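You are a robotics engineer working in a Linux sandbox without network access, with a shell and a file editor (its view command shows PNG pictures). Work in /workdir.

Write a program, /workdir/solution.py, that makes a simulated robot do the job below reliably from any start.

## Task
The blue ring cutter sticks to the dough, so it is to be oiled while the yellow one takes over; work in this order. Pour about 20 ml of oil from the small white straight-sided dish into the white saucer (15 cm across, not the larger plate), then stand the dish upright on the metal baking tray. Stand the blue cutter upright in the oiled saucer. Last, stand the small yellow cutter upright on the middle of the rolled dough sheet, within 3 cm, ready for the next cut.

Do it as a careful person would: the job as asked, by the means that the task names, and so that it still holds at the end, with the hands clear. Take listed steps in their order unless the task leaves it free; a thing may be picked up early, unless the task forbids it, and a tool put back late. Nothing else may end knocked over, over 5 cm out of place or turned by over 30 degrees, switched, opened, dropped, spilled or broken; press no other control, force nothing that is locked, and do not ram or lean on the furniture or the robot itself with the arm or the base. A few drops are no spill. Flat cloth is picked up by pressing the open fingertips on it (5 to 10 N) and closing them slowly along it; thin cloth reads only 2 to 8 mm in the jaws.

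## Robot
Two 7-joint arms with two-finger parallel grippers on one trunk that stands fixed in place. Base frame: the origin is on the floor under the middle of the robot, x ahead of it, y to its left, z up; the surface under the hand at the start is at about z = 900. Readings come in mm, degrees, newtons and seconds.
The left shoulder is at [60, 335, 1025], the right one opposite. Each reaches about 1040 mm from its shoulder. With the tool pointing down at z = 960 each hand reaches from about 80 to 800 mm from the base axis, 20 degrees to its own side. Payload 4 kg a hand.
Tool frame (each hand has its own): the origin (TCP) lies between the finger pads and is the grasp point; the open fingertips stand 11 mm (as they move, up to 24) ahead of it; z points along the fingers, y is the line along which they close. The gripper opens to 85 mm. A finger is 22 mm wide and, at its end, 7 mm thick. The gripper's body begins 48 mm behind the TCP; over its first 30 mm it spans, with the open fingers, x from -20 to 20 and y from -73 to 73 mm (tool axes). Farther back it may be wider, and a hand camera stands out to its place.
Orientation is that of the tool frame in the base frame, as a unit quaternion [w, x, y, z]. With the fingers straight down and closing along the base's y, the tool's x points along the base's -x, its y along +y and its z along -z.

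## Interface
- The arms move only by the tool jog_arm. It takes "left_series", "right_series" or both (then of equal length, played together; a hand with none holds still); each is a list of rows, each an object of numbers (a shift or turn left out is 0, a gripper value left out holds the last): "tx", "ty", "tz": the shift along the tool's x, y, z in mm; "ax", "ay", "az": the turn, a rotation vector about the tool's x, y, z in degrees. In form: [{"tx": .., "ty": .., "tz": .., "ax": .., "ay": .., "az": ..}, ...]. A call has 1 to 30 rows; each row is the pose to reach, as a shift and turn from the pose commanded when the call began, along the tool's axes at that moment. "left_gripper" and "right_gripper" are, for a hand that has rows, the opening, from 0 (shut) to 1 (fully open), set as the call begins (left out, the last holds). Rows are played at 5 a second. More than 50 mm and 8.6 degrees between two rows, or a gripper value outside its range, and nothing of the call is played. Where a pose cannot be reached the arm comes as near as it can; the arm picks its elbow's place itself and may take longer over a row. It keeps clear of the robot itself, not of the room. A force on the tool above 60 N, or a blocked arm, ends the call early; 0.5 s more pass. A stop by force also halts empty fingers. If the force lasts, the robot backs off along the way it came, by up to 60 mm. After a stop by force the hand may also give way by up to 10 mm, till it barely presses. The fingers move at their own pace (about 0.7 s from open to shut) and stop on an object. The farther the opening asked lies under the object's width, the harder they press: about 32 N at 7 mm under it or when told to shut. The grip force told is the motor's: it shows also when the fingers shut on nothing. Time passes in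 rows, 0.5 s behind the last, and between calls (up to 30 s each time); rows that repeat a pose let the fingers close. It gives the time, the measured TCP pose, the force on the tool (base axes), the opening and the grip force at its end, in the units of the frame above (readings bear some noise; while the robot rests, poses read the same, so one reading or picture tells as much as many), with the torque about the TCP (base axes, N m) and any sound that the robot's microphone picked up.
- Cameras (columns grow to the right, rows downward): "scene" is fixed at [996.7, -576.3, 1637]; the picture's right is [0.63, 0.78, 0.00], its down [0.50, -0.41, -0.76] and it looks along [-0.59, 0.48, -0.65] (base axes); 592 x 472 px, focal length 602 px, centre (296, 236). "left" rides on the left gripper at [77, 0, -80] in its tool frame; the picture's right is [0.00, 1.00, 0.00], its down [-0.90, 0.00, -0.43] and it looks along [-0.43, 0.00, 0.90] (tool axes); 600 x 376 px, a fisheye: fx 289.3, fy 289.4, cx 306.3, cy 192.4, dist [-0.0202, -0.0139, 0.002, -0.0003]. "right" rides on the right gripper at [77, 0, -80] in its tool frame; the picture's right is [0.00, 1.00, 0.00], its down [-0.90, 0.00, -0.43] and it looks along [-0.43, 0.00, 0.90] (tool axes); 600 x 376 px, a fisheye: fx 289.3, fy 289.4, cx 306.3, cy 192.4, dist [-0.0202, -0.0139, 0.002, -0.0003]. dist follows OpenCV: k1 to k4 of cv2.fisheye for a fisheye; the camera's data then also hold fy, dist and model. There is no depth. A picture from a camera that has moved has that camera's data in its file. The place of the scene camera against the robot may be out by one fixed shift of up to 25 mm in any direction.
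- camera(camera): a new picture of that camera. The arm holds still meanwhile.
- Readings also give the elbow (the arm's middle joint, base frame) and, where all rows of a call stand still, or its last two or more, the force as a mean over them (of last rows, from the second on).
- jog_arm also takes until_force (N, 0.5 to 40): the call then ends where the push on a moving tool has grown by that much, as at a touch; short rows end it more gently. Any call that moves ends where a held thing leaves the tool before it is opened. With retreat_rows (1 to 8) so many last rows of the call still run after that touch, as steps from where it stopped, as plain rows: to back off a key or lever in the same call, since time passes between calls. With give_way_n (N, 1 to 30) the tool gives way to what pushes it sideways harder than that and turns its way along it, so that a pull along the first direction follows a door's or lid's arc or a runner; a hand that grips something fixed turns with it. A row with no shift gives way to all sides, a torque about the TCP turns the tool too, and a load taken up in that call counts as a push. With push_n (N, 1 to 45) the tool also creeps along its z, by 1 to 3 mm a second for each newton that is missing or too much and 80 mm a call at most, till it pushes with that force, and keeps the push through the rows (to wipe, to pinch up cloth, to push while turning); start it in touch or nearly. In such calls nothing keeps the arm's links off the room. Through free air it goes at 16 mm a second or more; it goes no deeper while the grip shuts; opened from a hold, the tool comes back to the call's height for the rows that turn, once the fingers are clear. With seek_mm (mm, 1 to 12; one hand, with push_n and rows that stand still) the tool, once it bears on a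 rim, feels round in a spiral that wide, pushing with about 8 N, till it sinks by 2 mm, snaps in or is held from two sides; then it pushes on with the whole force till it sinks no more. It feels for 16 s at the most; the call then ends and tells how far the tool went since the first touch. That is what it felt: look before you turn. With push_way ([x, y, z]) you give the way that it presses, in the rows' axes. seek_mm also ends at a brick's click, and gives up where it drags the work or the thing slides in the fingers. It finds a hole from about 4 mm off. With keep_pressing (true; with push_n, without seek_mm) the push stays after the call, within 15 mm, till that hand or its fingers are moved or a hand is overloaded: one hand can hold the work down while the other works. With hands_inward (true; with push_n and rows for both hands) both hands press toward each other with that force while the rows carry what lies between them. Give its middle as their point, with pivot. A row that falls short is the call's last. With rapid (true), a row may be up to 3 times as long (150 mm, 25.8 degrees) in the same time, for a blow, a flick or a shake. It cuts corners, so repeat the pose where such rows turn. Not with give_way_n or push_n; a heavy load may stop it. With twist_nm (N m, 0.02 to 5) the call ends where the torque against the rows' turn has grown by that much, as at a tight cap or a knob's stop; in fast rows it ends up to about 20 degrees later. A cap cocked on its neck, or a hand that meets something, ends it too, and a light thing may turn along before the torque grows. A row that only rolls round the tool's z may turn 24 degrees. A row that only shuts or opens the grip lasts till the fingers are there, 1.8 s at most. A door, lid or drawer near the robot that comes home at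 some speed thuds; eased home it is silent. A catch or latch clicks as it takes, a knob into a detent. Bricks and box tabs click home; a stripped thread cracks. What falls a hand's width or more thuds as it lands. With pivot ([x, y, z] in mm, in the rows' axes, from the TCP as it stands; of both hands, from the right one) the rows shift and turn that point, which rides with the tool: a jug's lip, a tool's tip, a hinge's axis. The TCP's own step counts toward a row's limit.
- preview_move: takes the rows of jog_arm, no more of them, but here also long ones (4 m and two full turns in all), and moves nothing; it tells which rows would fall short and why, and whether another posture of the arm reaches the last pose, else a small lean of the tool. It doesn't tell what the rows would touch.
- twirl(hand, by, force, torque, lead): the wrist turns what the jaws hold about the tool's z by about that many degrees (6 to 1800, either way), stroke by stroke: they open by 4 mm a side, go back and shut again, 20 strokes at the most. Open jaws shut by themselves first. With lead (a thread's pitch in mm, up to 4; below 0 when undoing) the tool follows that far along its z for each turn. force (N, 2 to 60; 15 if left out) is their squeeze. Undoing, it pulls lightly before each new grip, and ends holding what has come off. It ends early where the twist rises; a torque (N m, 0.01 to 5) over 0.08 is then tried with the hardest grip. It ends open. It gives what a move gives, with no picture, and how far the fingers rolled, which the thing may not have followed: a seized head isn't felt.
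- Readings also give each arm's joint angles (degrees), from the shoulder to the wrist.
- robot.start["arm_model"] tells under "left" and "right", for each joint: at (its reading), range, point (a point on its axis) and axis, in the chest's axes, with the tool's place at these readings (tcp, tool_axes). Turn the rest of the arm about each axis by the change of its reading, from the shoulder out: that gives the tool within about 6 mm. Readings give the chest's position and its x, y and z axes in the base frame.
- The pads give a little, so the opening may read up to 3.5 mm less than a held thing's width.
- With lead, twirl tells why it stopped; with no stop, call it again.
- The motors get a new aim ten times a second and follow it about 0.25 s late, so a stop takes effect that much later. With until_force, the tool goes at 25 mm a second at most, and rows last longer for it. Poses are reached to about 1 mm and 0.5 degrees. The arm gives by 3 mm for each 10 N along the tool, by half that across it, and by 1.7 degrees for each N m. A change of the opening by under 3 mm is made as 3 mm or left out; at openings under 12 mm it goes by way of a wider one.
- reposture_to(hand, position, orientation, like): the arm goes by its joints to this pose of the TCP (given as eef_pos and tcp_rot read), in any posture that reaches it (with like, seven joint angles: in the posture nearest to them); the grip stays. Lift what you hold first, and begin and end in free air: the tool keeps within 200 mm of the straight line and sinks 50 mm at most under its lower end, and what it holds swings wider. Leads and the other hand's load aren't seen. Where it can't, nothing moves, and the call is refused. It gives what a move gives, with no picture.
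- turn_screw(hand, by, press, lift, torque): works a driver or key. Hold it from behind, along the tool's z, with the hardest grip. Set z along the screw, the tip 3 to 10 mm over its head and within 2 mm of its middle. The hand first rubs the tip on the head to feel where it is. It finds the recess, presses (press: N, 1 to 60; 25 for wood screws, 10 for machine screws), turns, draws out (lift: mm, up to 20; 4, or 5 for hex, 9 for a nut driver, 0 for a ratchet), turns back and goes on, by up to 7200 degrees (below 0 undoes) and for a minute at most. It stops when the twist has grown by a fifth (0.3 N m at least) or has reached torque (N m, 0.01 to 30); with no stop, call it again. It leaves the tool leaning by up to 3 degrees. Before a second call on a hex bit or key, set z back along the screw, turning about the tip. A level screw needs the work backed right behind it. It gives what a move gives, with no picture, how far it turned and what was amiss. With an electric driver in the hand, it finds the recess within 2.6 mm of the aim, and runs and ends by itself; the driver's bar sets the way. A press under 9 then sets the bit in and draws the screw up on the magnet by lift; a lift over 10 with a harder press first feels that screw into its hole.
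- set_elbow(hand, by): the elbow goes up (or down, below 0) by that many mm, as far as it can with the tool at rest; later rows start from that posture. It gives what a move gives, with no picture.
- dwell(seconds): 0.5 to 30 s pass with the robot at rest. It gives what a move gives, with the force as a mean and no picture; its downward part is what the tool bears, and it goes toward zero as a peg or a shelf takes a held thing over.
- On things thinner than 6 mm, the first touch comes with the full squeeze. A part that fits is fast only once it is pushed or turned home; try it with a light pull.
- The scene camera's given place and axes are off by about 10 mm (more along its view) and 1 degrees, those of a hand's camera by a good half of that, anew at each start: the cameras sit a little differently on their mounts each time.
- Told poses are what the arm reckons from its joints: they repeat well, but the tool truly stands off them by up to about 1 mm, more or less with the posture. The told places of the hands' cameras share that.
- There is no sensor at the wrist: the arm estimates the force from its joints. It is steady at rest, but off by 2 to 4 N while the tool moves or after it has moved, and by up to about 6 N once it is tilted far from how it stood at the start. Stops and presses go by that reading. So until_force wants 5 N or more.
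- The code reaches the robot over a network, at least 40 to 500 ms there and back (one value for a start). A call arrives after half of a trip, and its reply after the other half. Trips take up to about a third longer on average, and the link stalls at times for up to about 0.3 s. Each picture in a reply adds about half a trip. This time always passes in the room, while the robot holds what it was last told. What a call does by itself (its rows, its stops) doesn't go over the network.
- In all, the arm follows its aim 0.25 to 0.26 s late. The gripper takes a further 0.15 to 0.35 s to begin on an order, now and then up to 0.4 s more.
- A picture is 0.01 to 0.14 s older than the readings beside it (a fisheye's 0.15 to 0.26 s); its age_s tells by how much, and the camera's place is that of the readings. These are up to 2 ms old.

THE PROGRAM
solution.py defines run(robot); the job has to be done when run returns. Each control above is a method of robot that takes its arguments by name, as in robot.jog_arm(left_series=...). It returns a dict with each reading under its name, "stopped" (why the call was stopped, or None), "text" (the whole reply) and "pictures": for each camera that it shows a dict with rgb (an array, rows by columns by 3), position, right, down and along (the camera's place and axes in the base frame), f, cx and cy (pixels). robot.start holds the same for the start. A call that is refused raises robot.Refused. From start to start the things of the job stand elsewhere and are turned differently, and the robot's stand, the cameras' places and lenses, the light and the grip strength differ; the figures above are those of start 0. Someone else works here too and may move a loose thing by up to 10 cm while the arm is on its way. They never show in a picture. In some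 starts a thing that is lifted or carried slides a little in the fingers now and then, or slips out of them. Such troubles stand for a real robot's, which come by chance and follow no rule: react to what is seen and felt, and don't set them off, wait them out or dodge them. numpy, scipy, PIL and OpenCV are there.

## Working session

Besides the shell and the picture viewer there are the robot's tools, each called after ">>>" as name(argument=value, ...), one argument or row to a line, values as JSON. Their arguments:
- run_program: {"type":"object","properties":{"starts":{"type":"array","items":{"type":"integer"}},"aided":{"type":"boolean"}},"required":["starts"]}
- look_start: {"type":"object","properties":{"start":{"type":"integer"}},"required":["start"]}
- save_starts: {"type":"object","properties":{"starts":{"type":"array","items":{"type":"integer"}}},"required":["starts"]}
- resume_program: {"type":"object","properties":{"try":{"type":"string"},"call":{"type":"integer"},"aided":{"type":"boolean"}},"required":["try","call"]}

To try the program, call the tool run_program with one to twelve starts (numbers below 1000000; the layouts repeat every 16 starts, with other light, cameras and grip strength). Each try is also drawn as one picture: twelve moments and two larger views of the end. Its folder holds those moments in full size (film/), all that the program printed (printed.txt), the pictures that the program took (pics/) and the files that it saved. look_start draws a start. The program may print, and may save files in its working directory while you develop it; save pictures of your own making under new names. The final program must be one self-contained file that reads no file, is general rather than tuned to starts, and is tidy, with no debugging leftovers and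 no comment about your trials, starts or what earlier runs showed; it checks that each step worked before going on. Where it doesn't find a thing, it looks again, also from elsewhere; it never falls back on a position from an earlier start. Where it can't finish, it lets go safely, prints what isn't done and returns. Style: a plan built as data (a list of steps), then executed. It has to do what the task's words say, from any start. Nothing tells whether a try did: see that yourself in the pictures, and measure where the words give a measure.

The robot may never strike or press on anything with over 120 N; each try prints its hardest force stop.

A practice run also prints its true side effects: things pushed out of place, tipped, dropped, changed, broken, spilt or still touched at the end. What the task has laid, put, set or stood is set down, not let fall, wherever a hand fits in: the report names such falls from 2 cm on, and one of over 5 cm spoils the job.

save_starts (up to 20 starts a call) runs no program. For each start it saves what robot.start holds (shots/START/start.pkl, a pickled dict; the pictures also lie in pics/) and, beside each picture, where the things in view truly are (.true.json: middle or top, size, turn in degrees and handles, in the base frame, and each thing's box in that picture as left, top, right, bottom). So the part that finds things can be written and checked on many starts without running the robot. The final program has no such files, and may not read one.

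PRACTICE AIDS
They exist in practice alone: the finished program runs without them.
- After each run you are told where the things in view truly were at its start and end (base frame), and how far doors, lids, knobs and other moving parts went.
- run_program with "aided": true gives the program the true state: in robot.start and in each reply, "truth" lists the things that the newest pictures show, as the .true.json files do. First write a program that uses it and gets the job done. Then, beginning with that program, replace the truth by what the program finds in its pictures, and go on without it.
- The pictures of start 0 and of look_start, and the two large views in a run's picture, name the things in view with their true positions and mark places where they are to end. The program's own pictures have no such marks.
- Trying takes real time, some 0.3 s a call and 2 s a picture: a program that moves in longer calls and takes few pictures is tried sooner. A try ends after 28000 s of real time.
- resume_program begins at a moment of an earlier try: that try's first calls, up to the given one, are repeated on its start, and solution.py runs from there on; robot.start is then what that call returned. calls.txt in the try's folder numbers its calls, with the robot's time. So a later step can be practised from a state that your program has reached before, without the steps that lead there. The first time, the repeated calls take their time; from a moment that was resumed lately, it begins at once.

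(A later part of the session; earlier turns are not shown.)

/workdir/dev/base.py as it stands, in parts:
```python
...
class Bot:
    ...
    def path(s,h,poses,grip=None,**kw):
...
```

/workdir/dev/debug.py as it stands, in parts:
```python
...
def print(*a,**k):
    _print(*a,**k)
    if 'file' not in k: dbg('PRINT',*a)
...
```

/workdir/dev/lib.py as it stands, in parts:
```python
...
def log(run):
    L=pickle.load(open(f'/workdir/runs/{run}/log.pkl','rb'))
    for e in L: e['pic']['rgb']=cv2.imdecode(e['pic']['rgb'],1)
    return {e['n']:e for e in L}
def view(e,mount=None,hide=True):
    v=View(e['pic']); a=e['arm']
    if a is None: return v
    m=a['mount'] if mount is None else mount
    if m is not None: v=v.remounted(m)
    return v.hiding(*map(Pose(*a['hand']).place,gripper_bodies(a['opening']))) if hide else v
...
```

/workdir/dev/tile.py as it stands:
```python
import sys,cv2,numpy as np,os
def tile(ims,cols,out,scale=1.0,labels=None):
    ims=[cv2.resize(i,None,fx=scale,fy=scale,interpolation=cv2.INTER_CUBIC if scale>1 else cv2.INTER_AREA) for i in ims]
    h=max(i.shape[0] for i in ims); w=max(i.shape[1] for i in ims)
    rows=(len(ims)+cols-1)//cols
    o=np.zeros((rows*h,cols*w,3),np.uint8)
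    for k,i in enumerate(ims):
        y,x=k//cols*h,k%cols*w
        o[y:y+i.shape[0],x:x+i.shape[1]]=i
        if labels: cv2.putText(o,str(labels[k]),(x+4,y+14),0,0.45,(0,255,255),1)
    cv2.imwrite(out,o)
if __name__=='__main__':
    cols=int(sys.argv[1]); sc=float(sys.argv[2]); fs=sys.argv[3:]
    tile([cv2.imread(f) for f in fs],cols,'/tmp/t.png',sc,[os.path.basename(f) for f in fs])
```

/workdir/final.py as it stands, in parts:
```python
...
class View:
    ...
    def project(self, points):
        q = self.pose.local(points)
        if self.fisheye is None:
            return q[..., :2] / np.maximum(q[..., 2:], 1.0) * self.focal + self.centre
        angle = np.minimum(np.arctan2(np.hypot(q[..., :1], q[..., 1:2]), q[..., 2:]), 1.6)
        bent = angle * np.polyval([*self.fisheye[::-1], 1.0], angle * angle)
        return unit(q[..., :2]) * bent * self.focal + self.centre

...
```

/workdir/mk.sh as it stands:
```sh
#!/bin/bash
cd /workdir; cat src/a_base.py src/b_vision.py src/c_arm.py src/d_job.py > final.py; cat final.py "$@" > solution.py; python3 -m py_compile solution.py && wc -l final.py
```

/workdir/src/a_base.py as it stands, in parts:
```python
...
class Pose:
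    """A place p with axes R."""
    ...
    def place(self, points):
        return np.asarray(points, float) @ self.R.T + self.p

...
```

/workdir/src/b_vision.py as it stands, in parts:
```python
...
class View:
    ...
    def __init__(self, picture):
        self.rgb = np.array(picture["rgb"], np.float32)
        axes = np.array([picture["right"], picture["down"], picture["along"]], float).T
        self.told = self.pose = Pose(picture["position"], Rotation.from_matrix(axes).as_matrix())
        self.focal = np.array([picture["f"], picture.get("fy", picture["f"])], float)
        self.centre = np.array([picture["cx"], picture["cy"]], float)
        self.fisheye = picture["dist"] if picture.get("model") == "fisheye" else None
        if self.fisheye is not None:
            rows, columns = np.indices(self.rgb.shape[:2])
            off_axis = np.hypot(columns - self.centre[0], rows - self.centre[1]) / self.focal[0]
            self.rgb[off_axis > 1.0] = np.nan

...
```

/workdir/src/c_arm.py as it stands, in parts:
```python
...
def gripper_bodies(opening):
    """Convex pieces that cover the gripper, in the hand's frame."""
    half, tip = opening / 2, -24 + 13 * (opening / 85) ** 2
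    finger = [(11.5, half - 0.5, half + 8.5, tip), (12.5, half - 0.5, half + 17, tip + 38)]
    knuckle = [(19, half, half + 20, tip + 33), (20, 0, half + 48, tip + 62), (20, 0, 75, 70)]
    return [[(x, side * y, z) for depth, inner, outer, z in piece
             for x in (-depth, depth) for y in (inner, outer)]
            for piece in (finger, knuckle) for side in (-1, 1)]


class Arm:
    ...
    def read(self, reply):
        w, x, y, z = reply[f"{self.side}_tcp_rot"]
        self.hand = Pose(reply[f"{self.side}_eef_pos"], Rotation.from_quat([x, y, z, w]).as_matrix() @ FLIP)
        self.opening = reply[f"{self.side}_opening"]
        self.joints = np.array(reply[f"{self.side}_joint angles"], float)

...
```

```bash
cd /workdir; cat dev/debug.py; echo ------; cat dev/lib.py; echo -----; ls runs; ls runs/011_start0; cat runs/011_start0/debug.txt; cat runs/011_start0/printed.txt
```

```text
# ---- development wrapper (not part of the final program)
import pickle, time, functools, traceback
LOG=[]; NAMES={SAUCER:'saucer',DISH:'oil dish',BLUE:'round dough cutter',YELLOW:'small dough cutter',TRAY:'baking tray',DOUGH:'dough sheet'}
TR={}; DBG=open('debug.txt','w'); CLK=[0]; NPIC=[0]
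def dbg(*a): print('%6.1f p%d'%(CLK[0],NPIC[0]),*a,file=DBG,flush=True)
class Proxy:
    def __init__(s,r): s._r=r; s.start=r.start; s.Refused=r.Refused; s.note('start',{},r.start)
    def note(s,n,k,rep):
        for x in rep.get('truth',[]) or []:
            if x['name'] in NAMES.values(): TR[x['name']]=x
        CLK[0]=rep.get('clock',CLK[0])
        if n=='camera':
            NPIC[0]+=1; a=[a for a in JOB[0].arms if a.side==k['camera']]
            a=a[0] if a else None
            LOG.append(dict(n=NPIC[0],cam=k['camera'],pic=rep['pictures'][k['camera']],truth=dict(TR),clock=CLK[0],where={t.name:(p.p,p.R) for t,p in JOB[0].where.items()},
                arm=a and dict(hand=(a.hand.p,a.hand.R),grip=(a.grip.p,a.grip.R),load=a.load and a.load.name,opening=a.opening,mount=a.mount),stack=[f.name for f in traceback.extract_stack()][-9:-3]))
        if rep.get('stopped'): dbg('   stop:',rep['stopped'][:110],[np.round(rep[h+'_ft_force'],1).tolist() for h in('left','right') if h+'_series' in k])
        if 'thud' in rep.get('text','') or 'sound' in rep.get('text',''): dbg('   SOUND',[l for l in rep['text'].split('\n') if 'thud' in l or 'sound' in l])
    def __getattr__(s,n):
        def f(**k):
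            rep=getattr(s._r,n)(**k); s.note(n,k,rep); return rep
        return f
def terr(thing,pose):
    t=TR.get(NAMES[thing])
    if not t: return ''
    if isinstance(thing,Flat): return 'err %s'%np.round(pose.p[:2]-t['centre'][:2],1)
    return 'err %s tilt %.1f/%s'%(np.round(pose.place([0,0,thing.height/2+.3])-t['centre'],1),pose.tilt,t.get('tilt'))
def hook(o,n,after):
    g=o[n] if isinstance(o,dict) else getattr(o,n)
    @functools.wraps(g)
    def f(*a,**k):
        r=g(*a,**k); after(r,*a,**k); return r
    o.__setitem__(n,f) if isinstance(o,dict) else setattr(o,n,f)
hook(Job,'find',lambda r,s,v,t,*a,**k: dbg('find',t.name,'scene' if v.fisheye is None else 'hand','NONE' if r is None else '%s sup %.2f seen %.2f %s'%(np.round(r.pose.p),r.support,r.seen,terr(t,r.pose))) if v.fisheye is not None or r is None or VERB else 0)
VERB=False
def _fit(r,views,t,g,sp,*a,**k):
    c=traceback.extract_stack()[-3].name
    if c=='calibrate': dbg('calib sup %.2f'%r.support,np.round(r.mount,2),terr(t,r.pose))
    if c=='check_grip': dbg('inhand',t.name,'sup %.2f seen %.2f'%(r.support,r.seen),'d',np.round(g.local(r.pose.p),1),np.round(turn_vector(g.R.T@r.pose.R)[:2],1),terr(t,r.pose))
hook(globals(),'fit',_fit)
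hook(globals(),'gauge_oil',lambda r,v,d: dbg('   gauge tilt %.1f'%d.tilt,r and round(r,1),'kept %.1f'%oil_kept(d.tilt)))
hook(Job,'choose',lambda r,s,t,*a,**k: dbg('choose',t.name,r[0].side,'lean %.0f'%-turn_vector(r[1].R)[1],'yaw-b %.0f'%wrap(r[2]-r[0].bearing(s.where[t].p))))
hook(Arm,'set_fingers',lambda r,a,o: dbg('fingers',o,'->',a.opening,'z %.1f'%a.hand.p[2],'q',np.round(a.joints)))
hook(Arm,'untwist',lambda r,a,g: dbg('UNTWIST',a.side,np.round(a.joints)))
hook(Job,'carry',lambda r,s,a,g: dbg('carried to',np.round(g.p),'yaw-b %.0f'%wrap(g.yaw-a.bearing(g.p)),'ease %.0f'%a.ease(a.hand),'q',np.round(a.joints)))
hook(Job,'search',lambda r,s,t: dbg('SEARCHED',t.name))
JOB=[None]; hook(Job,'__init__',lambda r,s,*a: JOB.__setitem__(0,s))
_print=print
def print(*a,**k):
    _print(*a,**k)
    if 'file' not in k: dbg('PRINT',*a)
_run=run
def run(robot):
    t0=time.time()
    try: _run(Proxy(robot))
    finally:
        dbg('real %.0f s'%(time.time()-t0))
        for e in LOG: e['pic']={**e['pic'],'rgb':cv2.imencode('.png',np.asarray(e['pic']['rgb']))[1]}
        pickle.dump(LOG,open('log.pkl','wb'))
------
import pickle,sys,glob,os
sys.path.insert(0,'/workdir/dev')
from tile import tile
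exec(''.join(open(f'/workdir/src/{n}.py').read() for n in ('a_base','b_vision','c_arm','d_job')))
NAMES={SAUCER:'saucer',DISH:'oil dish',BLUE:'round dough cutter',YELLOW:'small dough cutter',TRAY:'baking tray',DOUGH:'dough sheet'}
BY={t.name:t for t in NAMES}
def log(run):
    L=pickle.load(open(f'/workdir/runs/{run}/log.pkl','rb'))
    for e in L: e['pic']['rgb']=cv2.imdecode(e['pic']['rgb'],1)
    return {e['n']:e for e in L}
def view(e,mount=None,hide=True):
    v=View(e['pic']); a=e['arm']
    if a is None: return v
    m=a['mount'] if mount is None else mount
    if m is not None: v=v.remounted(m)
    return v.hiding(*map(Pose(*a['hand']).place,gripper_bodies(a['opening']))) if hide else v
def held(e): return Pose(*e['arm']['hand'])@Pose(*e['arm']['grip']).inverse()
def tpose(e,t):
    x=e['truth'][NAMES[t]]
    return Pose([*x['centre'][:2],x['foot_top_z'][0]]) if isinstance(t,Round) else aimed([*x['centre'][:2],TABLE],x.get('yaw',0))
def draw(e,v=None):
    im=e['pic']['rgb'][...,::-1].copy(); v=v or view(e); m=~np.isfinite(v.rgb[...,0])
    cv2.drawContours(im,cv2.findContours(m.astype(np.uint8),cv2.RETR_LIST,cv2.CHAIN_APPROX_NONE)[0],-1,(255,0,255),1); return im
def dots(im,v,pts,c=(0,255,0)):
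    for q in v.project(np.reshape(pts,(-1,3))): cv2.circle(im,tuple(np.clip(q,-9999,9999).round().astype(int).tolist()),0,c,-1)
    return im
if __name__=='__main__':
    run,cols,sc=sys.argv[1],int(sys.argv[2]),float(sys.argv[3]); L=log(run); ns=[]
    for a in sys.argv[4:]: ns+=list(range(int(a.split('-')[0]),int(a.split('-')[-1])+1))
    tile([draw(L[n]) for n in ns],cols,'/tmp/t.png',sc,[f"{n} {' '.join(L[n]['stack'][-4:])}" for n in ns])
-----
002_start0
003_start0
004_start0
005_start0
006_start0
006_start2
007_start5
007_start7
008_start5
010_start0
010_start3
011_start0
011_start3
calls.txt
debug.txt
film
film.png
log.pkl
pics
printed.txt
solution.py
  10.4 p1 choose oil dish left lean -0 yaw-b -10
  18.5 p2 find saucer hand [459. -93. 903.] sup 1.00 seen 1.00 err [-0.2 -1.3  3.4] tilt 0.0/0
  34.5 p6 calib sup 1.00 [-1.86  0.4   3.5  -0.27  0.43 -0.21] err [-1.5 -0.1 -0. ] tilt 0.0/0
  40.5 p9 choose oil dish left lean -0 yaw-b -10
  48.7 p10 find oil dish hand [384.  60. 901.] sup 0.98 seen 0.81 err [-1.4 -0.3  0.3] tilt 0.7/0
  54.5 p11 find oil dish hand [384.  59. 900.] sup 0.97 seen 0.60 err [-1.4 -0.7 -0.1] tilt 0.5/0
  57.6 p11 fingers 0 -> 6.5 z 944.0 q [  8.  27. -34.  96.  12.  62.   4.]
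  57.6 p12 inhand oil dish sup 1.00 seen 0.53 d [ 1.  -0.9  0.3] [-0.1  0.5] err [-1.3 -0.6 -0. ] tilt 0.5/0
  60.8 p13 inhand oil dish sup 1.00 seen 0.53 d [-0.2 -0.2  0.1] [ 0.1 -0. ] err [-1.7 -0.6 -0.3] tilt 0.3/1
  64.5 p13 carried to [498. -72. 940.] yaw-b -21 ease 30 q [ 26.  49. -32.  48.  20.  88.  15.]
  64.5 p14 inhand oil dish sup 0.92 seen 0.53 d [ 0.5  0.5 -0.2] [-0.2 -0.1] err [-1.4 -0.5 -0.2] tilt 0.3/1
  64.5 p14 find saucer hand [458. -92. 900.] sup 1.00 seen 0.48 err [-0.9 -0.3  0.1] tilt 0.5/0
  69.4 p15 inhand oil dish sup 0.76 seen 0.53 d [-0.2 -0.5  0.6] [0.  0.1] err [-1.2 -0.7  0.2] tilt 17.9/18
  69.4 p15    gauge tilt 17.9 28.9 kept 117.8
  73.0 p16 inhand oil dish sup 0.84 seen 0.54 d [ 0.6 -0.2 -0.3] [ 0.  -0.1] err [-2.  -0.8  0.2] tilt 22.1/22
  73.0 p16    gauge tilt 22.1 29.3 kept 102.7
  76.6 p17 inhand oil dish sup 0.84 seen 0.53 d [-0.7  0.3  0.8] [-0.   0.1] err [-2.  -0.8  0.4] tilt 25.7/26
  76.6 p17    gauge tilt 25.7 28.4 kept 89.2
  80.2 p18 inhand oil dish sup 0.82 seen 0.53 d [ 0.1  0.1 -0.4] [0.1 0. ] err [-2.  -0.6 -0.6] tilt 30.3/31
  80.2 p18    gauge tilt 30.3 26.8 kept 71.7
  83.8 p19 inhand oil dish sup 0.86 seen 0.53 d [0.4 0.  0.3] [-0.1 -0.1] err [-1.4 -1.3 -0.7] tilt 33.8/34
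  83.8 p19    gauge tilt 33.8 28.7 kept 60.4
  87.5 p20 inhand oil dish sup 0.86 seen 0.53 d [-0.2  0.3  0. ] [0.1 0.2] err [-1.1 -1.1 -0.6] tilt 38.2/38
  87.5 p20    gauge tilt 38.2 27.9 kept 48.4
  91.1 p21 inhand oil dish sup 0.87 seen 0.53 d [-0.1  0.2  0.3] [ 0.1 -0. ] err [-1.7 -0.8  0.1] tilt 42.1/42
  91.1 p21    gauge tilt 42.1 28.1 kept 40.1
  99.9 p22 inhand oil dish sup 0.89 seen 0.53 d [-0.2 -0.2 -0.6] [-0.1 -0.1] err [-1.5 -1.1 -0.4] tilt 60.1/60
  99.9 p22    gauge tilt 60.1 15.0 kept 15.0
 105.5 p23 inhand oil dish sup 0.89 seen 0.53 d [0.1 0.3 1. ] [-0.1  0.2] err [-2.3 -1.1 -0.2] tilt 65.3/65
 105.5 p23    gauge tilt 65.3 9.8 kept 10.5
 110.5 p24 inhand oil dish sup 0.90 seen 0.52 d [0.1 0.2 0.2] [ 0.  -0.1] err [-1.9 -1.1 -0.7] tilt 68.0/68
 110.5 p24    gauge tilt 68.0 7.3 kept 8.5
 114.7 p25 inhand oil dish sup 0.94 seen 0.53 d [ 0.  -0.4 -0.7] [-0.1 -0.1] err [-2.2 -1.  -0. ] tilt 56.3/57
 114.7 p25    gauge tilt 56.3 7.5 kept 18.8
 118.7 p26 inhand oil dish sup 0.92 seen 0.53 d [ 0.1 -0.6  0. ] [-0.1  0. ] err [-2.4 -0.5 -0.1] tilt 48.3/49
 118.7 p26    gauge tilt 48.3 7.6 kept 29.2
 122.8 p27 inhand oil dish sup 0.89 seen 0.53 d [ 0.1  0.5 -0.4] [ 0.1 -0. ] err [-1.5 -0.5 -0.6] tilt 40.2/40
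 122.8 p27    gauge tilt 40.2 6.5 kept 44.0
 128.2 p28 inhand oil dish sup 0.93 seen 0.53 d [ 0.1 -0.3 -0.7] [0.2 0.1] err [-0.8 -0.3  0.2] tilt 0.2/1
 128.2 p28    gauge tilt 0.2 None kept 170.6
 128.2 p28 PRINT 20.9 ml of 28.4 ml poured
 134.5 p28 carried to [445. 320. 940.] yaw-b -60 ease 41 q [-27.  25. -35.  92.  13.  71.  51.]
 134.5 p29 inhand oil dish sup 0.84 seen 0.53 d [-0.5  0.3  0.3] [0.3 0.3] err [-1.3 -0.3  0.5] tilt 0.8/0
 134.5 p29 find baking tray hand NONE
 137.5 p30 carried to [445. 320. 940.] yaw-b -60 ease 41 q [-28.  25. -36.  92.  12.  71.  52.]
 137.5 p31 inhand oil dish sup 0.84 seen 0.53 d [ 0.4  0.2 -0.1] [0.1 0.1] err [-1.4 -0.3  0.6] tilt 0.1/1
 137.5 p31 find baking tray hand NONE
 140.4 p32 carried to [445. 320. 940.] yaw-b -60 ease 41 q [-28.  25. -36.  92.  12.  71.  52.]
 140.4 p33 inhand oil dish sup 0.84 seen 0.53 d [-0.1 -0.2  0.1] [-0.1  0. ] err [-1.6 -0.9  0.9] tilt 0.3/1
 140.4 p33 find baking tray hand NONE
 143.4 p34 carried to [445. 320. 940.] yaw-b -60 ease 41 q [-28.  25. -36.  92.  12.  71.  52.]
 143.4 p35 inhand oil dish sup 0.84 seen 0.53 d [-0.3 -0.  -0.1] [ 0.  -0.1] err [-1.1 -0.1  0.5] tilt 0.2/1
 143.4 p35 find baking tray hand NONE
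 143.4 p36 PRINT the baking tray cannot be seen under the oil dish
 151.0 p36 carried to [384.  60. 940.] yaw-b -10 ease 40 q [  5.  24. -37.  93.  11.  67.   6.]
 153.6 p37 inhand oil dish sup 1.00 seen 0.53 d [ 0.8  0.1 -0.8] [-0.1 -1.1] err [-1.3 -0.2 -0. ] tilt 1.0/2
 158.7 p37    stop: stopped in row 12 (left hand): the force on the tool changed by as much as was asked; the commanded pose now l [[1.7, -0.6, -1.7]]
 161.1 p37 fingers 27 -> 26.8 z 944.7 q [  7.  28. -35.  96.  14.  63.   4.]
 163.5 p38 choose oil dish left lean -0 yaw-b -10
 166.6 p39 find oil dish hand [385.  60. 901.] sup 0.98 seen 0.84 err [-0.8  0.2  0.3] tilt 0.8/0
 172.6 p40 find oil dish hand [385.  60. 900.] sup 0.99 seen 0.59 err [-0.9 -0.2  0.2] tilt 0.5/0
 175.1 p40 fingers 0 -> 6.5 z 943.4 q [  8.  28. -35.  96.  13.  62.   4.]
 175.1 p41 inhand oil dish sup 1.00 seen 0.53 d [ 0.8 -0.1  0.5] [-0.   0.6] err [-1.4 -0.4  0.2] tilt 0.6/0
 178.2 p42 inhand oil dish sup 0.99 seen 0.53 d [ 0.   0.1 -0.2] [ 0. -0.] err [-1.4 -0.7  0. ] tilt 0.1/1
 183.0 p42 carried to [445. 320. 940.] yaw-b -50 ease 40 q [-27.  23. -32.  93.  10.  69.  45.]
 183.0 p43 inhand oil dish sup 0.82 seen 0.53 d [0.1 0.  0.3] [0.2 0.1] err [-1.7 -0.3  0.1] tilt 0.5/1
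 183.0 p43 find baking tray hand NONE
 185.9 p44 carried to [445. 320. 940.] yaw-b -50 ease 40 q [-28.  24. -32.  93.  10.  69.  45.]
 185.9 p45 inhand oil dish sup 0.83 seen 0.53 d [-0.3  0.2  0.1] [0.  0.1] err [-1.5 -0.2  0.7] tilt 0.2/1
 185.9 p45 find baking tray hand NONE
 188.7 p46 carried to [445. 320. 940.] yaw-b -50 ease 40 q [-28.  24. -32.  93.  10.  69.  45.]
 188.7 p47 inhand oil dish sup 0.83 seen 0.53 d [ 0.1 -0.1 -0.1] [ 0.1 -0. ] err [-1.2 -0.1  0.1] tilt 0.1/1
 188.7 p47 find baking tray hand NONE
 191.7 p48 carried to [445. 320. 940.] yaw-b -50 ease 41 q [-27.  24. -32.  93.  10.  70.  45.]
 191.7 p49 inhand oil dish sup 0.84 seen 0.53 d [0.3 0.1 0. ] [-0. -0.] err [-0.8 -0.8  0.2] tilt 0.4/0
 191.7 p49 find baking tray hand NONE
 191.7 p50 PRINT the baking tray cannot be seen under the oil dish
 199.2 p50 carried to [385.  60. 940.] yaw-b -10 ease 40 q [  6.  25. -36.  93.  11.  67.   6.]
 201.8 p51 inhand oil dish sup 1.00 seen 0.53 d [-0.2  0.1 -1.1] [ 0.  -0.9] err [-0.8 -0.1  0.7] tilt 0.9/1
 206.7 p51    stop: stopped in row 11 (left hand): the force on the tool changed by as much as was asked; the commanded pose now l [[0.8, 0.8, -2.2]]
 209.1 p51 fingers 27 -> 26.8 z 944.4 q [  7.  28. -35.  96.  13.  62.   5.]
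 211.4 p52 choose oil dish left lean -0 yaw-b -10
 214.6 p53 find oil dish hand [385.  61. 900.] sup 0.98 seen 0.85 err [-1.6 -0.6  0.2] tilt 0.7/0
 220.5 p54 find oil dish hand [385.  60. 900.] sup 0.97 seen 0.59 err [-1.7 -0.7  0.2] tilt 0.5/0
 223.1 p54 fingers 0 -> 6.0 z 943.9 q [  8.  27. -34.  96.  13.  62.   4.]
 223.1 p55 inhand oil dish sup 0.99 seen 0.53 d [ 0.9 -0.5  0.4] [0.  0.6] err [-1.4 -0.5  0.1] tilt 0.6/0
 226.2 p56 inhand oil dish sup 0.99 seen 0.52 d [-0.8  0.1 -1.5] [-0.   1.1] err [-0.9 -0.1  0.3] tilt 1.1/1
 231.0 p56 carried to [445. 320. 940.] yaw-b -50 ease 40 q [-27.  23. -32.  94.   9.  68.  46.]
 231.0 p57 inhand oil dish sup 0.83 seen 0.52 d [-0.2  0.5  0. ] [0.1 0. ] err [-1.1 -0.5 -0.2] tilt 0.3/1
 231.0 p57 find baking tray hand NONE
 234.1 p58 carried to [445. 320. 940.] yaw-b -50 ease 40 q [-27.  23. -32.  93.   8.  69.  46.]
 234.1 p59 inhand oil dish sup 0.83 seen 0.52 d [ 0.2 -0.5  0.3] [0.1 0.1] err [-1.5 -0.9  0.6] tilt 0.3/1
 234.1 p59 find baking tray hand NONE
 237.0 p60 carried to [445. 320. 940.] yaw-b -50 ease 40 q [-27.  23. -31.  93.   9.  69.  46.]
 237.0 p61 inhand oil dish sup 0.83 seen 0.52 d [ 0.2 -0.   0.1] [-0.1 -0.1] err [-1.6 -0.8  0.6] tilt 0.1/1
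 237.0 p61 find baking tray hand NONE
 240.1 p62 carried to [445. 320. 940.] yaw-b -50 ease 39 q [-28.  23. -32.  94.   8.  68.  47.]
 240.1 p63 inhand oil dish sup 0.83 seen 0.53 d [ 0.1  0.3 -0.2] [0.1 0.1] err [-1.5 -0.8  0.7] tilt 0.4/1
 240.1 p63 find baking tray hand NONE
 240.1 p64 PRINT the baking tray cannot be seen under the oil dish
 247.6 p64 carried to [385.  61. 940.] yaw-b -10 ease 40 q [  6.  24. -36.  94.  10.  66.   7.]
 250.2 p65 inhand oil dish sup 1.00 seen 0.53 d [-0.1 -0.3 -0.5] [-0.2 -0.3] err [-1.4 -0.3  0.3] tilt 0.4/1
 255.2 p65    stop: stopped in row 11 (left hand): the force on the tool changed by as much as was asked; the commanded pose now l [[-0.4, -1.2, -1.2]]
 257.6 p65 fingers 27 -> 26.8 z 945.9 q [  7.  26. -34.  98.  12.  60.   5.]
 260.0 p66 choose oil dish left lean -0 yaw-b -10
 262.8 p67 find oil dish hand [386.  61. 900.] sup 0.97 seen 0.84 err [-1.3 -0.2  0.2] tilt 0.8/0
 268.7 p68 find oil dish hand [386.  61. 900.] sup 0.98 seen 0.60 err [-1.2 -0.6  0. ] tilt 0.5/0
 271.5 p68 fingers 0 -> 6.0 z 943.1 q [  8.  27. -34.  97.  12.  61.   5.]
 271.5 p69 inhand oil dish sup 1.00 seen 0.53 d [ 1.  -0.7  0.5] [-0.   0.5] err [-1.2 -0.4  0.2] tilt 0.5/0
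 274.6 p70 inhand oil dish sup 1.00 seen 0.53 d [-0.2 -0.2 -0.4] [0.1 0.2] err [-1.5 -0.1 -0.3] tilt 0.1/1
 279.4 p70 carried to [445. 320. 940.] yaw-b -50 ease 40 q [-26.  23. -31.  93.   9.  69.  46.]
 279.4 p71 inhand oil dish sup 0.83 seen 0.55 d [-0.2  0.2 -4.4] [ 0.4 -0.8] err [-1.  -0.5 -0.1] tilt 1.0/2
 279.4 p71 find baking tray hand NONE
 282.3 p72 carried to [445. 320. 940.] yaw-b -50 ease 41 q [-26.  24. -31.  92.  10.  71.  46.]
 282.3 p73 inhand oil dish sup 0.83 seen 0.55 d [ 0.1 -0.2 -0.1] [ 0. -0.] err [-1.1 -0.3  0.1] tilt 0.2/1
 282.3 p73 find baking tray hand NONE
 285.4 p74 carried to [445. 320. 940.] yaw-b -50 ease 41 q [-26.  24. -31.  92.  10.  71.  44.]
 285.4 p75 inhand oil dish sup 0.83 seen 0.55 d [0.  0.1 0. ] [-0.2 -0. ] err [-0.9 -0.4 -0. ] tilt 0.3/0
 285.4 p75 find baking tray hand NONE
 288.4 p76 carried to [445. 320. 940.] yaw-b -50 ease 41 q [-26.  24. -31.  92.  10.  71.  45.]
 288.4 p77 inhand oil dish sup 0.83 seen 0.55 d [-0.  -0.1  0.2] [0.1 0. ] err [-1.2 -0.   0.4] tilt 0.3/0
 288.4 p77 find baking tray hand NONE
 288.4 p78 PRINT the baking tray cannot be seen under the oil dish
 295.9 p78 carried to [386.  61. 940.] yaw-b -10 ease 41 q [  8.  24. -34.  92.  10.  69.   7.]
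 298.5 p79 inhand oil dish sup 1.00 seen 0.55 d [ 0.4 -0.4 -0.1] [-0.2 -0.3] err [-1.3 -0.5  0.1] tilt 0.4/1
 303.5 p79    stop: stopped in row 12 (left hand): the force on the tool changed by as much as was asked; the commanded pose now l [[3.4, -0.5, -0.8]]
 306.1 p79 fingers 27 -> 26.8 z 947.9 q [  8.  27. -34.  95.  12.  63.   5.]
 308.5 p80 choose oil dish left lean -0 yaw-b -10
 311.6 p81 find oil dish hand [385.  62. 901.] sup 0.97 seen 0.82 err [-1.7 -0.6  0.4] tilt 0.8/0
 317.6 p82 find oil dish hand [385.  61. 900.] sup 0.96 seen 0.60 err [-1.7 -0.8  0.1] tilt 0.6/0
 320.5 p82 fingers 0 -> 5.5 z 943.4 q [  8.  27. -33.  96.  12.  62.   5.]
 320.5 p83 inhand oil dish sup 1.00 seen 0.53 d [ 0.1 -1.6  0.5] [0.1 0.6] err [-1.8 -0.6  0.2] tilt 0.6/0
 323.6 p84 inhand oil dish sup 1.00 seen 0.53 d [0.2 0.4 0.3] [-0.  -0.1] err [-1.5 -0.2 -0.2] tilt 0.3/1
 328.4 p84 carried to [445. 320. 940.] yaw-b -50 ease 41 q [-26.  24. -31.  92.   9.  70.  45.]
 328.4 p85 inhand oil dish sup 0.85 seen 0.53 d [-0.1  0.3  0.2] [0.2 0.2] err [-1.1 -0.3  0.5] tilt 0.2/1
 328.4 p85 find baking tray hand NONE
 331.5 p86 carried to [445. 320. 940.] yaw-b -50 ease 41 q [-26.  24. -31.  92.  10.  70.  45.]
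 331.5 p87 inhand oil dish sup 0.84 seen 0.53 d [-0.1  0.  -0. ] [-0.1  0.1] err [-1.2 -0.9  0.7] tilt 0.3/0
 331.5 p87 find baking tray hand NONE
 334.5 p88 carried to [445. 320. 940.] yaw-b -50 ease 41 q [-26.  24. -31.  93.   9.  70.  46.]
 334.5 p89 inhand oil dish sup 0.84 seen 0.53 d [ 0.2 -0.1 -0.2] [ 0.  -0.1] err [-1.2 -1.1  0.2] tilt 0.5/1
 334.5 p89 find baking tray hand NONE
 337.5 p90 carried to [445. 320. 940.] yaw-b -50 ease 41 q [-26.  24. -31.  93.  10.  70.  45.]
 337.5 p91 inhand oil dish sup 0.84 seen 0.53 d [-0.  -0.1  0.1] [-0. -0.] err [-0.9 -0.5  0.7] tilt 0.4/0
 337.5 p91 find baking tray hand NONE
 337.5 p92 PRINT the baking tray cannot be seen under the oil dish
 344.9 p92 carried to [385.  62. 940.] yaw-b -10 ease 40 q [  7.  24. -34.  93.  10.  67.   7.]
 347.4 p93 inhand oil dish sup 1.00 seen 0.53 d [-0.1 -0.5 -0.2] [-0.3 -0.2] err [-0.9 -0.4  0.7] tilt 0.2/1
 352.6 p93    stop: stopped in row 12 (left hand): the force on the tool changed by as much as was asked; the commanded pose now l [[0.9, 0.6, -1.7]]
 355.1 p93 fingers 27 -> 26.8 z 943.6 q [  8.  27. -34.  97.  12.  61.   5.]
 361.9 p93 PRINT not done: stand the dish on the baking tray
 361.9 p93 PRINT not done: stand the blue cutter in the saucer
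 361.9 p93 PRINT not done: stand the yellow cutter on the middle of the dough
 361.9 p93 real 973 s
20.9 ml of 28.4 ml poured
the baking tray cannot be seen under the oil dish
the baking tray cannot be seen under the oil dish
the baking tray cannot be seen under the oil dish
the baking tray cannot be seen under the oil dish
the baking tray cannot be seen under the oil dish
not done: stand the dish on the baking tray
not done: stand the blue cutter in the saucer
not done: stand the yellow cutter on the middle of the dough
```

View /workdir/start0/pics/000_scene.png

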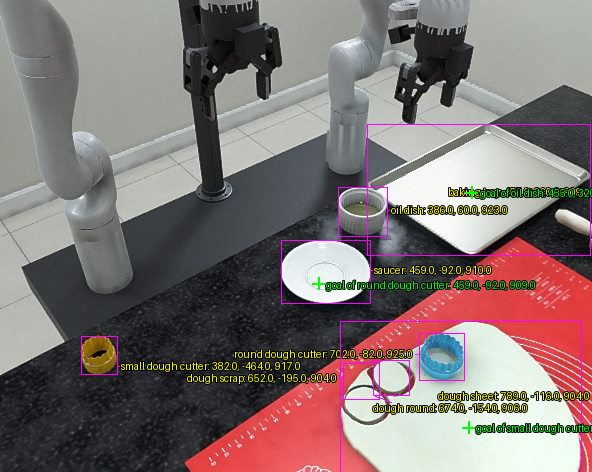

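```bash
cd /workdir; python3 dev/lib.py 011_start0 2 1.5 2 10 11 29; cat dev/tile.py; cat shots/0/pics/*scene*.true.json | head -80
```

```text
import sys,cv2,numpy as np,os
def tile(ims,cols,out,scale=1.0,labels=None):
    ims=[cv2.resize(i,None,fx=scale,fy=scale,interpolation=cv2.INTER_CUBIC if scale>1 else cv2.INTER_AREA) for i in ims]
    h=max(i.shape[0] for i in ims); w=max(i.shape[1] for i in ims)
    rows=(len(ims)+cols-1)//cols
    o=np.zeros((rows*h,cols*w,3),np.uint8)
    for k,i in enumerate(ims):
        y,x=k//cols*h,k%cols*w
        o[y:y+i.shape[0],x:x+i.shape[1]]=i
        if labels: cv2.putText(o,str(labels[k]),(x+4,y+14),0,0.45,(0,255,255),1)
    cv2.imwrite(out,o)
if __name__=='__main__':
    cols=int(sys.argv[1]); sc=float(sys.argv[2]); fs=sys.argv[3:]
    tile([cv2.imread(f) for f in fs],cols,'/tmp/t.png',sc,[os.path.basename(f) for f in fs])
{"time_s": 0.0, "things": [{"name": "oil dish", "centre": [386.0, 60.0, 923.0], "size": [90.0, 88.0, 46.0], "yaw": -172.0, "tilt": 0, "foot_top_z": [900.0, 946.0], "box": [338, 187, 387, 236]}, {"name": "saucer", "centre": [459.0, -92.0, 910.0], "size": [150.0, 148.0, 20.0], "yaw": 2.0, "tilt": 0, "foot_top_z": [900.0, 920.0], "box": [281, 240, 370, 303]}, {"name": "baking tray", "centre": [455.0, 320.0, 909.0], "size": [390.0, 270.0, 18.0], "yaw": -90.0, "tilt": 0, "foot_top_z": [900.0, 918.0], "box": [367, 124, 590, 255]}, {"name": "round dough cutter", "centre": [702.0, -82.0, 925.0], "size": [61.0, 61.0, 34.0], "yaw": -83.0, "tilt": 0, "foot_top_z": [908.0, 942.0], "box": [419, 333, 464, 380]}, {"name": "small dough cutter", "centre": [382.0, -464.0, 917.0], "size": [47.0, 47.0, 34.0], "yaw": -57.0, "tilt": 0, "foot_top_z": [900.0, 934.0], "box": [81, 336, 117, 374]}, {"name": "dough sheet", "centre": [789.0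, -116.0, 904.0], "corners": [[894.0, -230.0, 908.0], [882.0, -17.0, 908.0], [676.0, 16.0, 908.0], [667.0, -244.0, 908.0]], "top_z": 908.0, "box": [340, 321, 581, 472]}, {"name": "dough scrap", "centre": [652.0, -195.0, 904.0], "corners": [[656.0, -229.0, 907.0], [668.0, -184.0, 901.0], [641.0, -170.0, 901.0], [655.0, -229.0, 907.0]], "top_z": 907.0, "box": [343, 363, 379, 399]}, {"name": "dough round", "centre": [674.0, -154.0, 906.0], "corners": [[695.0, -138.0, 909.0], [660.0, -132.0, 907.0], [653.0, -169.0, 910.0], [688.0, -175.0, 909.0]], "top_z": 915.0, "box": [373, 360, 409, 395]}]}
```

View /tmp/t.png

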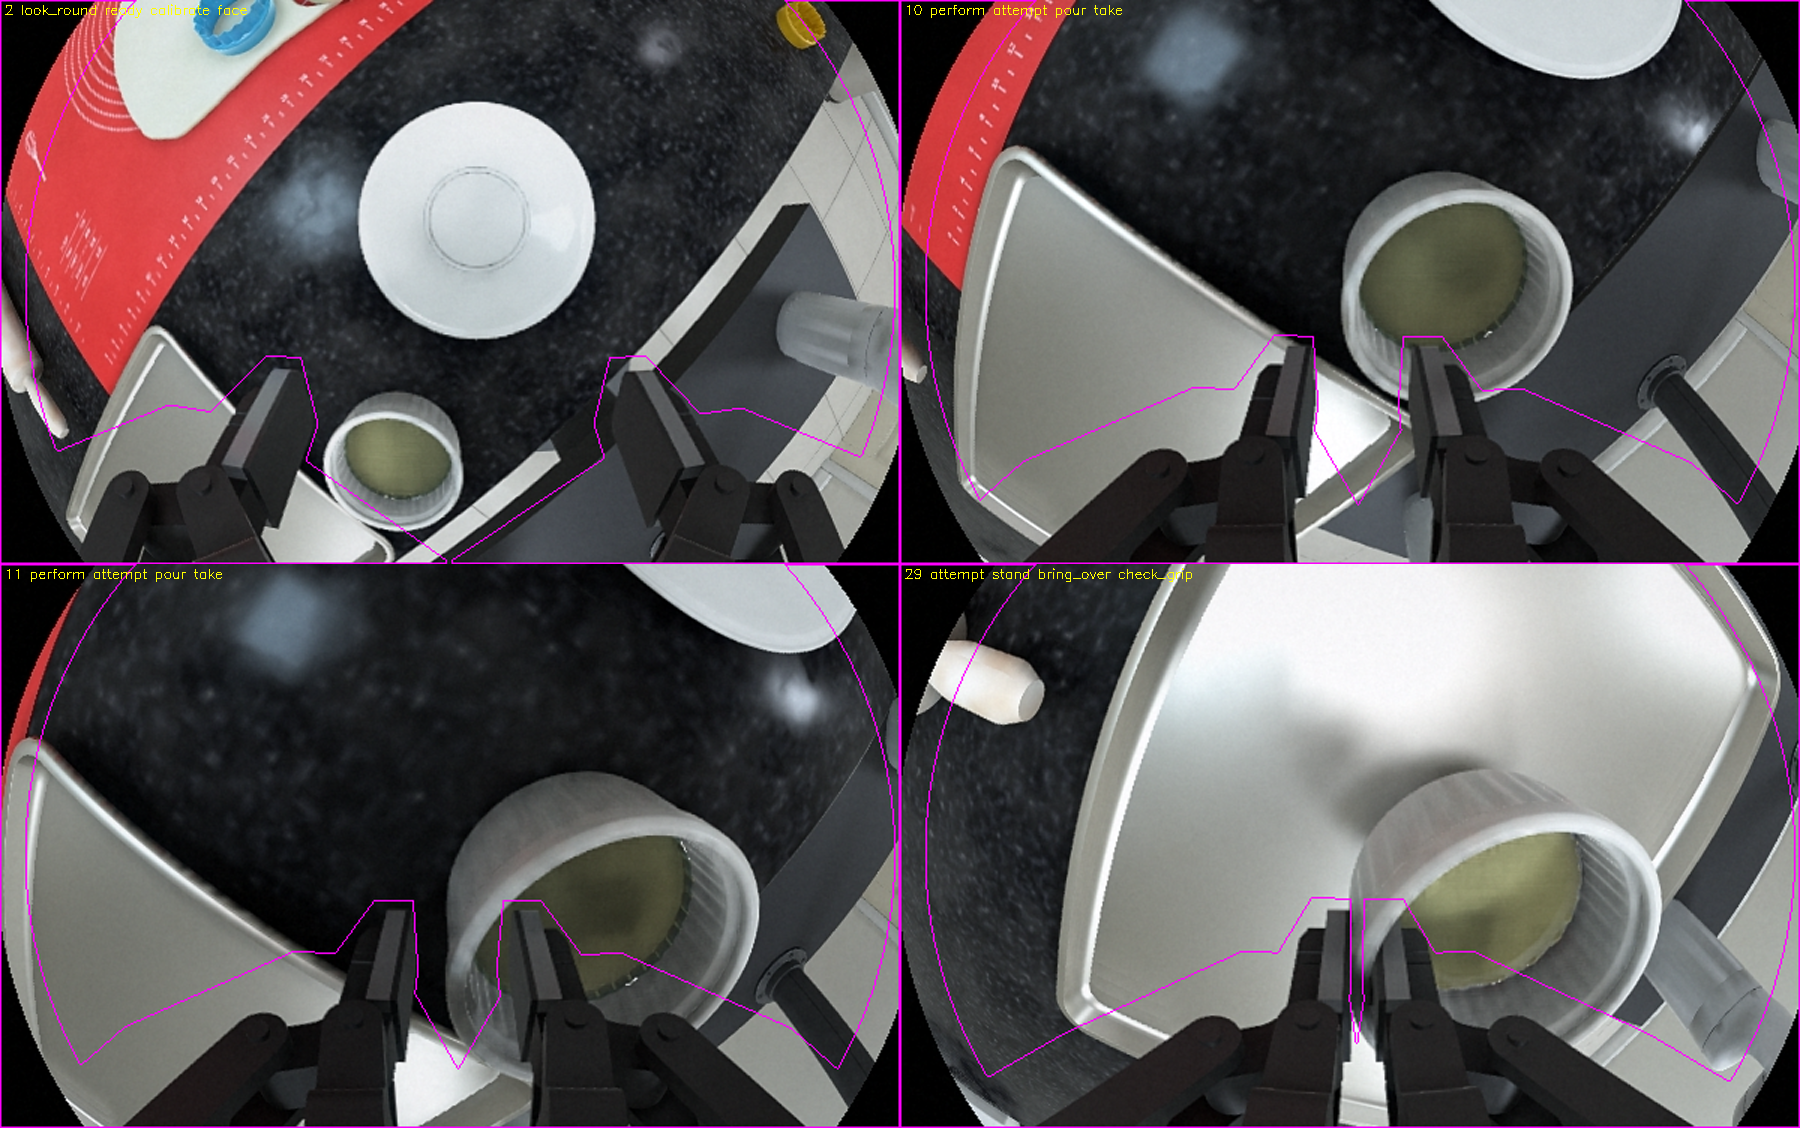

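```bash
cd /workdir; cat > /tmp/a.py <<'E'
import sys; sys.path.insert(0,'/workdir/dev')
from lib import *
from scipy.optimize import least_squares
L=log('011_start0')
def back(n,px,x):
    e=L[n]; e['arm']['mount']=L[10]['arm']['mount']; v=view(e); H=Pose(*e['arm']['hand'])
    r=least_squares(lambda q:v.project(H.place([x,q[0],q[1]]))-px,[0,20]); return np.round(r.x,1)
for n,off,pts in ((29,(900,564),[(1225,1014),(1205,1022),(1050,1128),(1280,1020),(1300,935),(1328,912),(1280,1000)]),(2,(0,0),[(130,470),(115,480),(80,562),(180,480),(205,465),(240,400),(270,368),(292,368),(315,425),(280,525),(275,562)]),(10,(900,0),[(1165,448),(1150,455),(1020,562),(1220,450),(1240,440),(1260,370),(1288,345)])):
    print(n,L[n]['arm']['opening'])
    for p in pts: print('  ',p,[back(n,(np.array(p)-off)/1.5,x) for x in (8,13,19)])
E
python3 /tmp/a.py
```

```text
29 6.5
   (1225, 1014) [array([27.5, 16.5]), array([25.4, 21. ]), array([22.9, 26.4])]
   (1205, 1022) [array([31.3, 19.3]), array([28.9, 23.6]), array([26.1, 28.8])]
   (1050, 1128) [array([55.3, 53.4]), array([51.2, 55.2]), array([46.2, 57.3])]
   (1280, 1020) [array([15.5, 17.1]), array([14.4, 21.6]), array([13. , 26.9])]
   (1300, 935) [array([ 14.5, -12.7]), array([13.4, -6. ]), array([12.1,  2.1])]
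   (1328, 912) [array([  7.9, -23.6]), array([  7.3, -16.1]), array([ 6.6, -7. ])]
   (1280, 1000) [array([16.3, 11.2]), array([15.1, 16.1]), array([13.6, 22. ])]
2 85.2
   (130, 470) [array([72.7, 33. ]), array([67.2, 36.4]), array([60.7, 40.3])]
   (115, 480) [array([75.3, 37.2]), array([69.6, 40.2]), array([62.8, 43.8])]
   (80, 562) [array([72.6, 61.2]), array([67.1, 62.4]), array([60.6, 63.8])]
   (180, 480) [array([57.7, 31.8]), array([53.4, 35.2]), array([48.2, 39.3])]
   (205, 465) [array([53.5, 26.2]), array([49.5, 30. ]), array([44.7, 34.6])]
   (240, 400) [array([53.8,  3.6]), array([49.7,  9.2]), array([44.9, 15.8])]
   (270, 368) [array([ 50.5, -10.6]), array([46.7, -3.9]), array([42.2,  4. ])]
   (292, 368) [array([ 44.1, -11.2]), array([40.8, -4.5]), array([36.8,  3.5])]
   (315, 425) [array([31.7,  9.8]), array([29.3, 14.9]), array([26.5, 21. ])]
   (280, 525) [array([31.9, 37.5]), array([29.5, 40.5]), array([26.6, 44.1])]
   (275, 562) [array([30.7, 45.7]), array([28.4, 48. ]), array([25.7, 50.9])]
10 27.1
   (1165, 448) [array([41.2, 17.9]), array([38.1, 22.3]), array([34.4, 27.6])]
   (1150, 455) [array([44. , 20.5]), array([40.6, 24.8]), array([36.7, 29.8])]
   (1020, 562) [array([62.4, 55.9]), array([57.7, 57.5]), array([52.1, 59.3])]
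   (1220, 450) [array([28.6, 16.7]), array([26.5, 21.2]), array([23.9, 26.6])]
   (1240, 440) [array([24.9, 13.3]), array([23., 18.]), array([20.8, 23.8])]
   (1260, 370) [array([ 25.2, -12.4]), array([23.3, -5.7]), array([21. ,  2.4])]
   (1288, 345) [array([ 19.4, -24.6]), array([ 18. , -16.9]), array([16.2, -7.8])]
```

```bash
cd /workdir; python3 - <<'E'
import re
p='src/c_arm.py'; s=open(p).read()
old=s[s.index("    finger = [(11.5"):s.index("    return [[(x, side * y, z)")]
new='''    finger = [(9, half - 1, half + 9, tip - 1), (12, half - 1, half + 13, tip + 13),
              (12, half - 1, half + 17, tip + 45)]
    knuckle = [(13, half - 1, half + 29, tip + 44), (13, 0.6 * half, 60 + 0.3 * half, 62)]
'''
s=s.replace(old,new); open(p,'w').write(s)
p='src/b_vision.py'; s=open(p).read()
s=s.replace("off_axis > 1.0]","off_axis > 1.03]"); open(p,'w').write(s)
E
python3 dev/lib.py 011_start0 2 1.3 3 10 24 29
```

```text
(no output)
```

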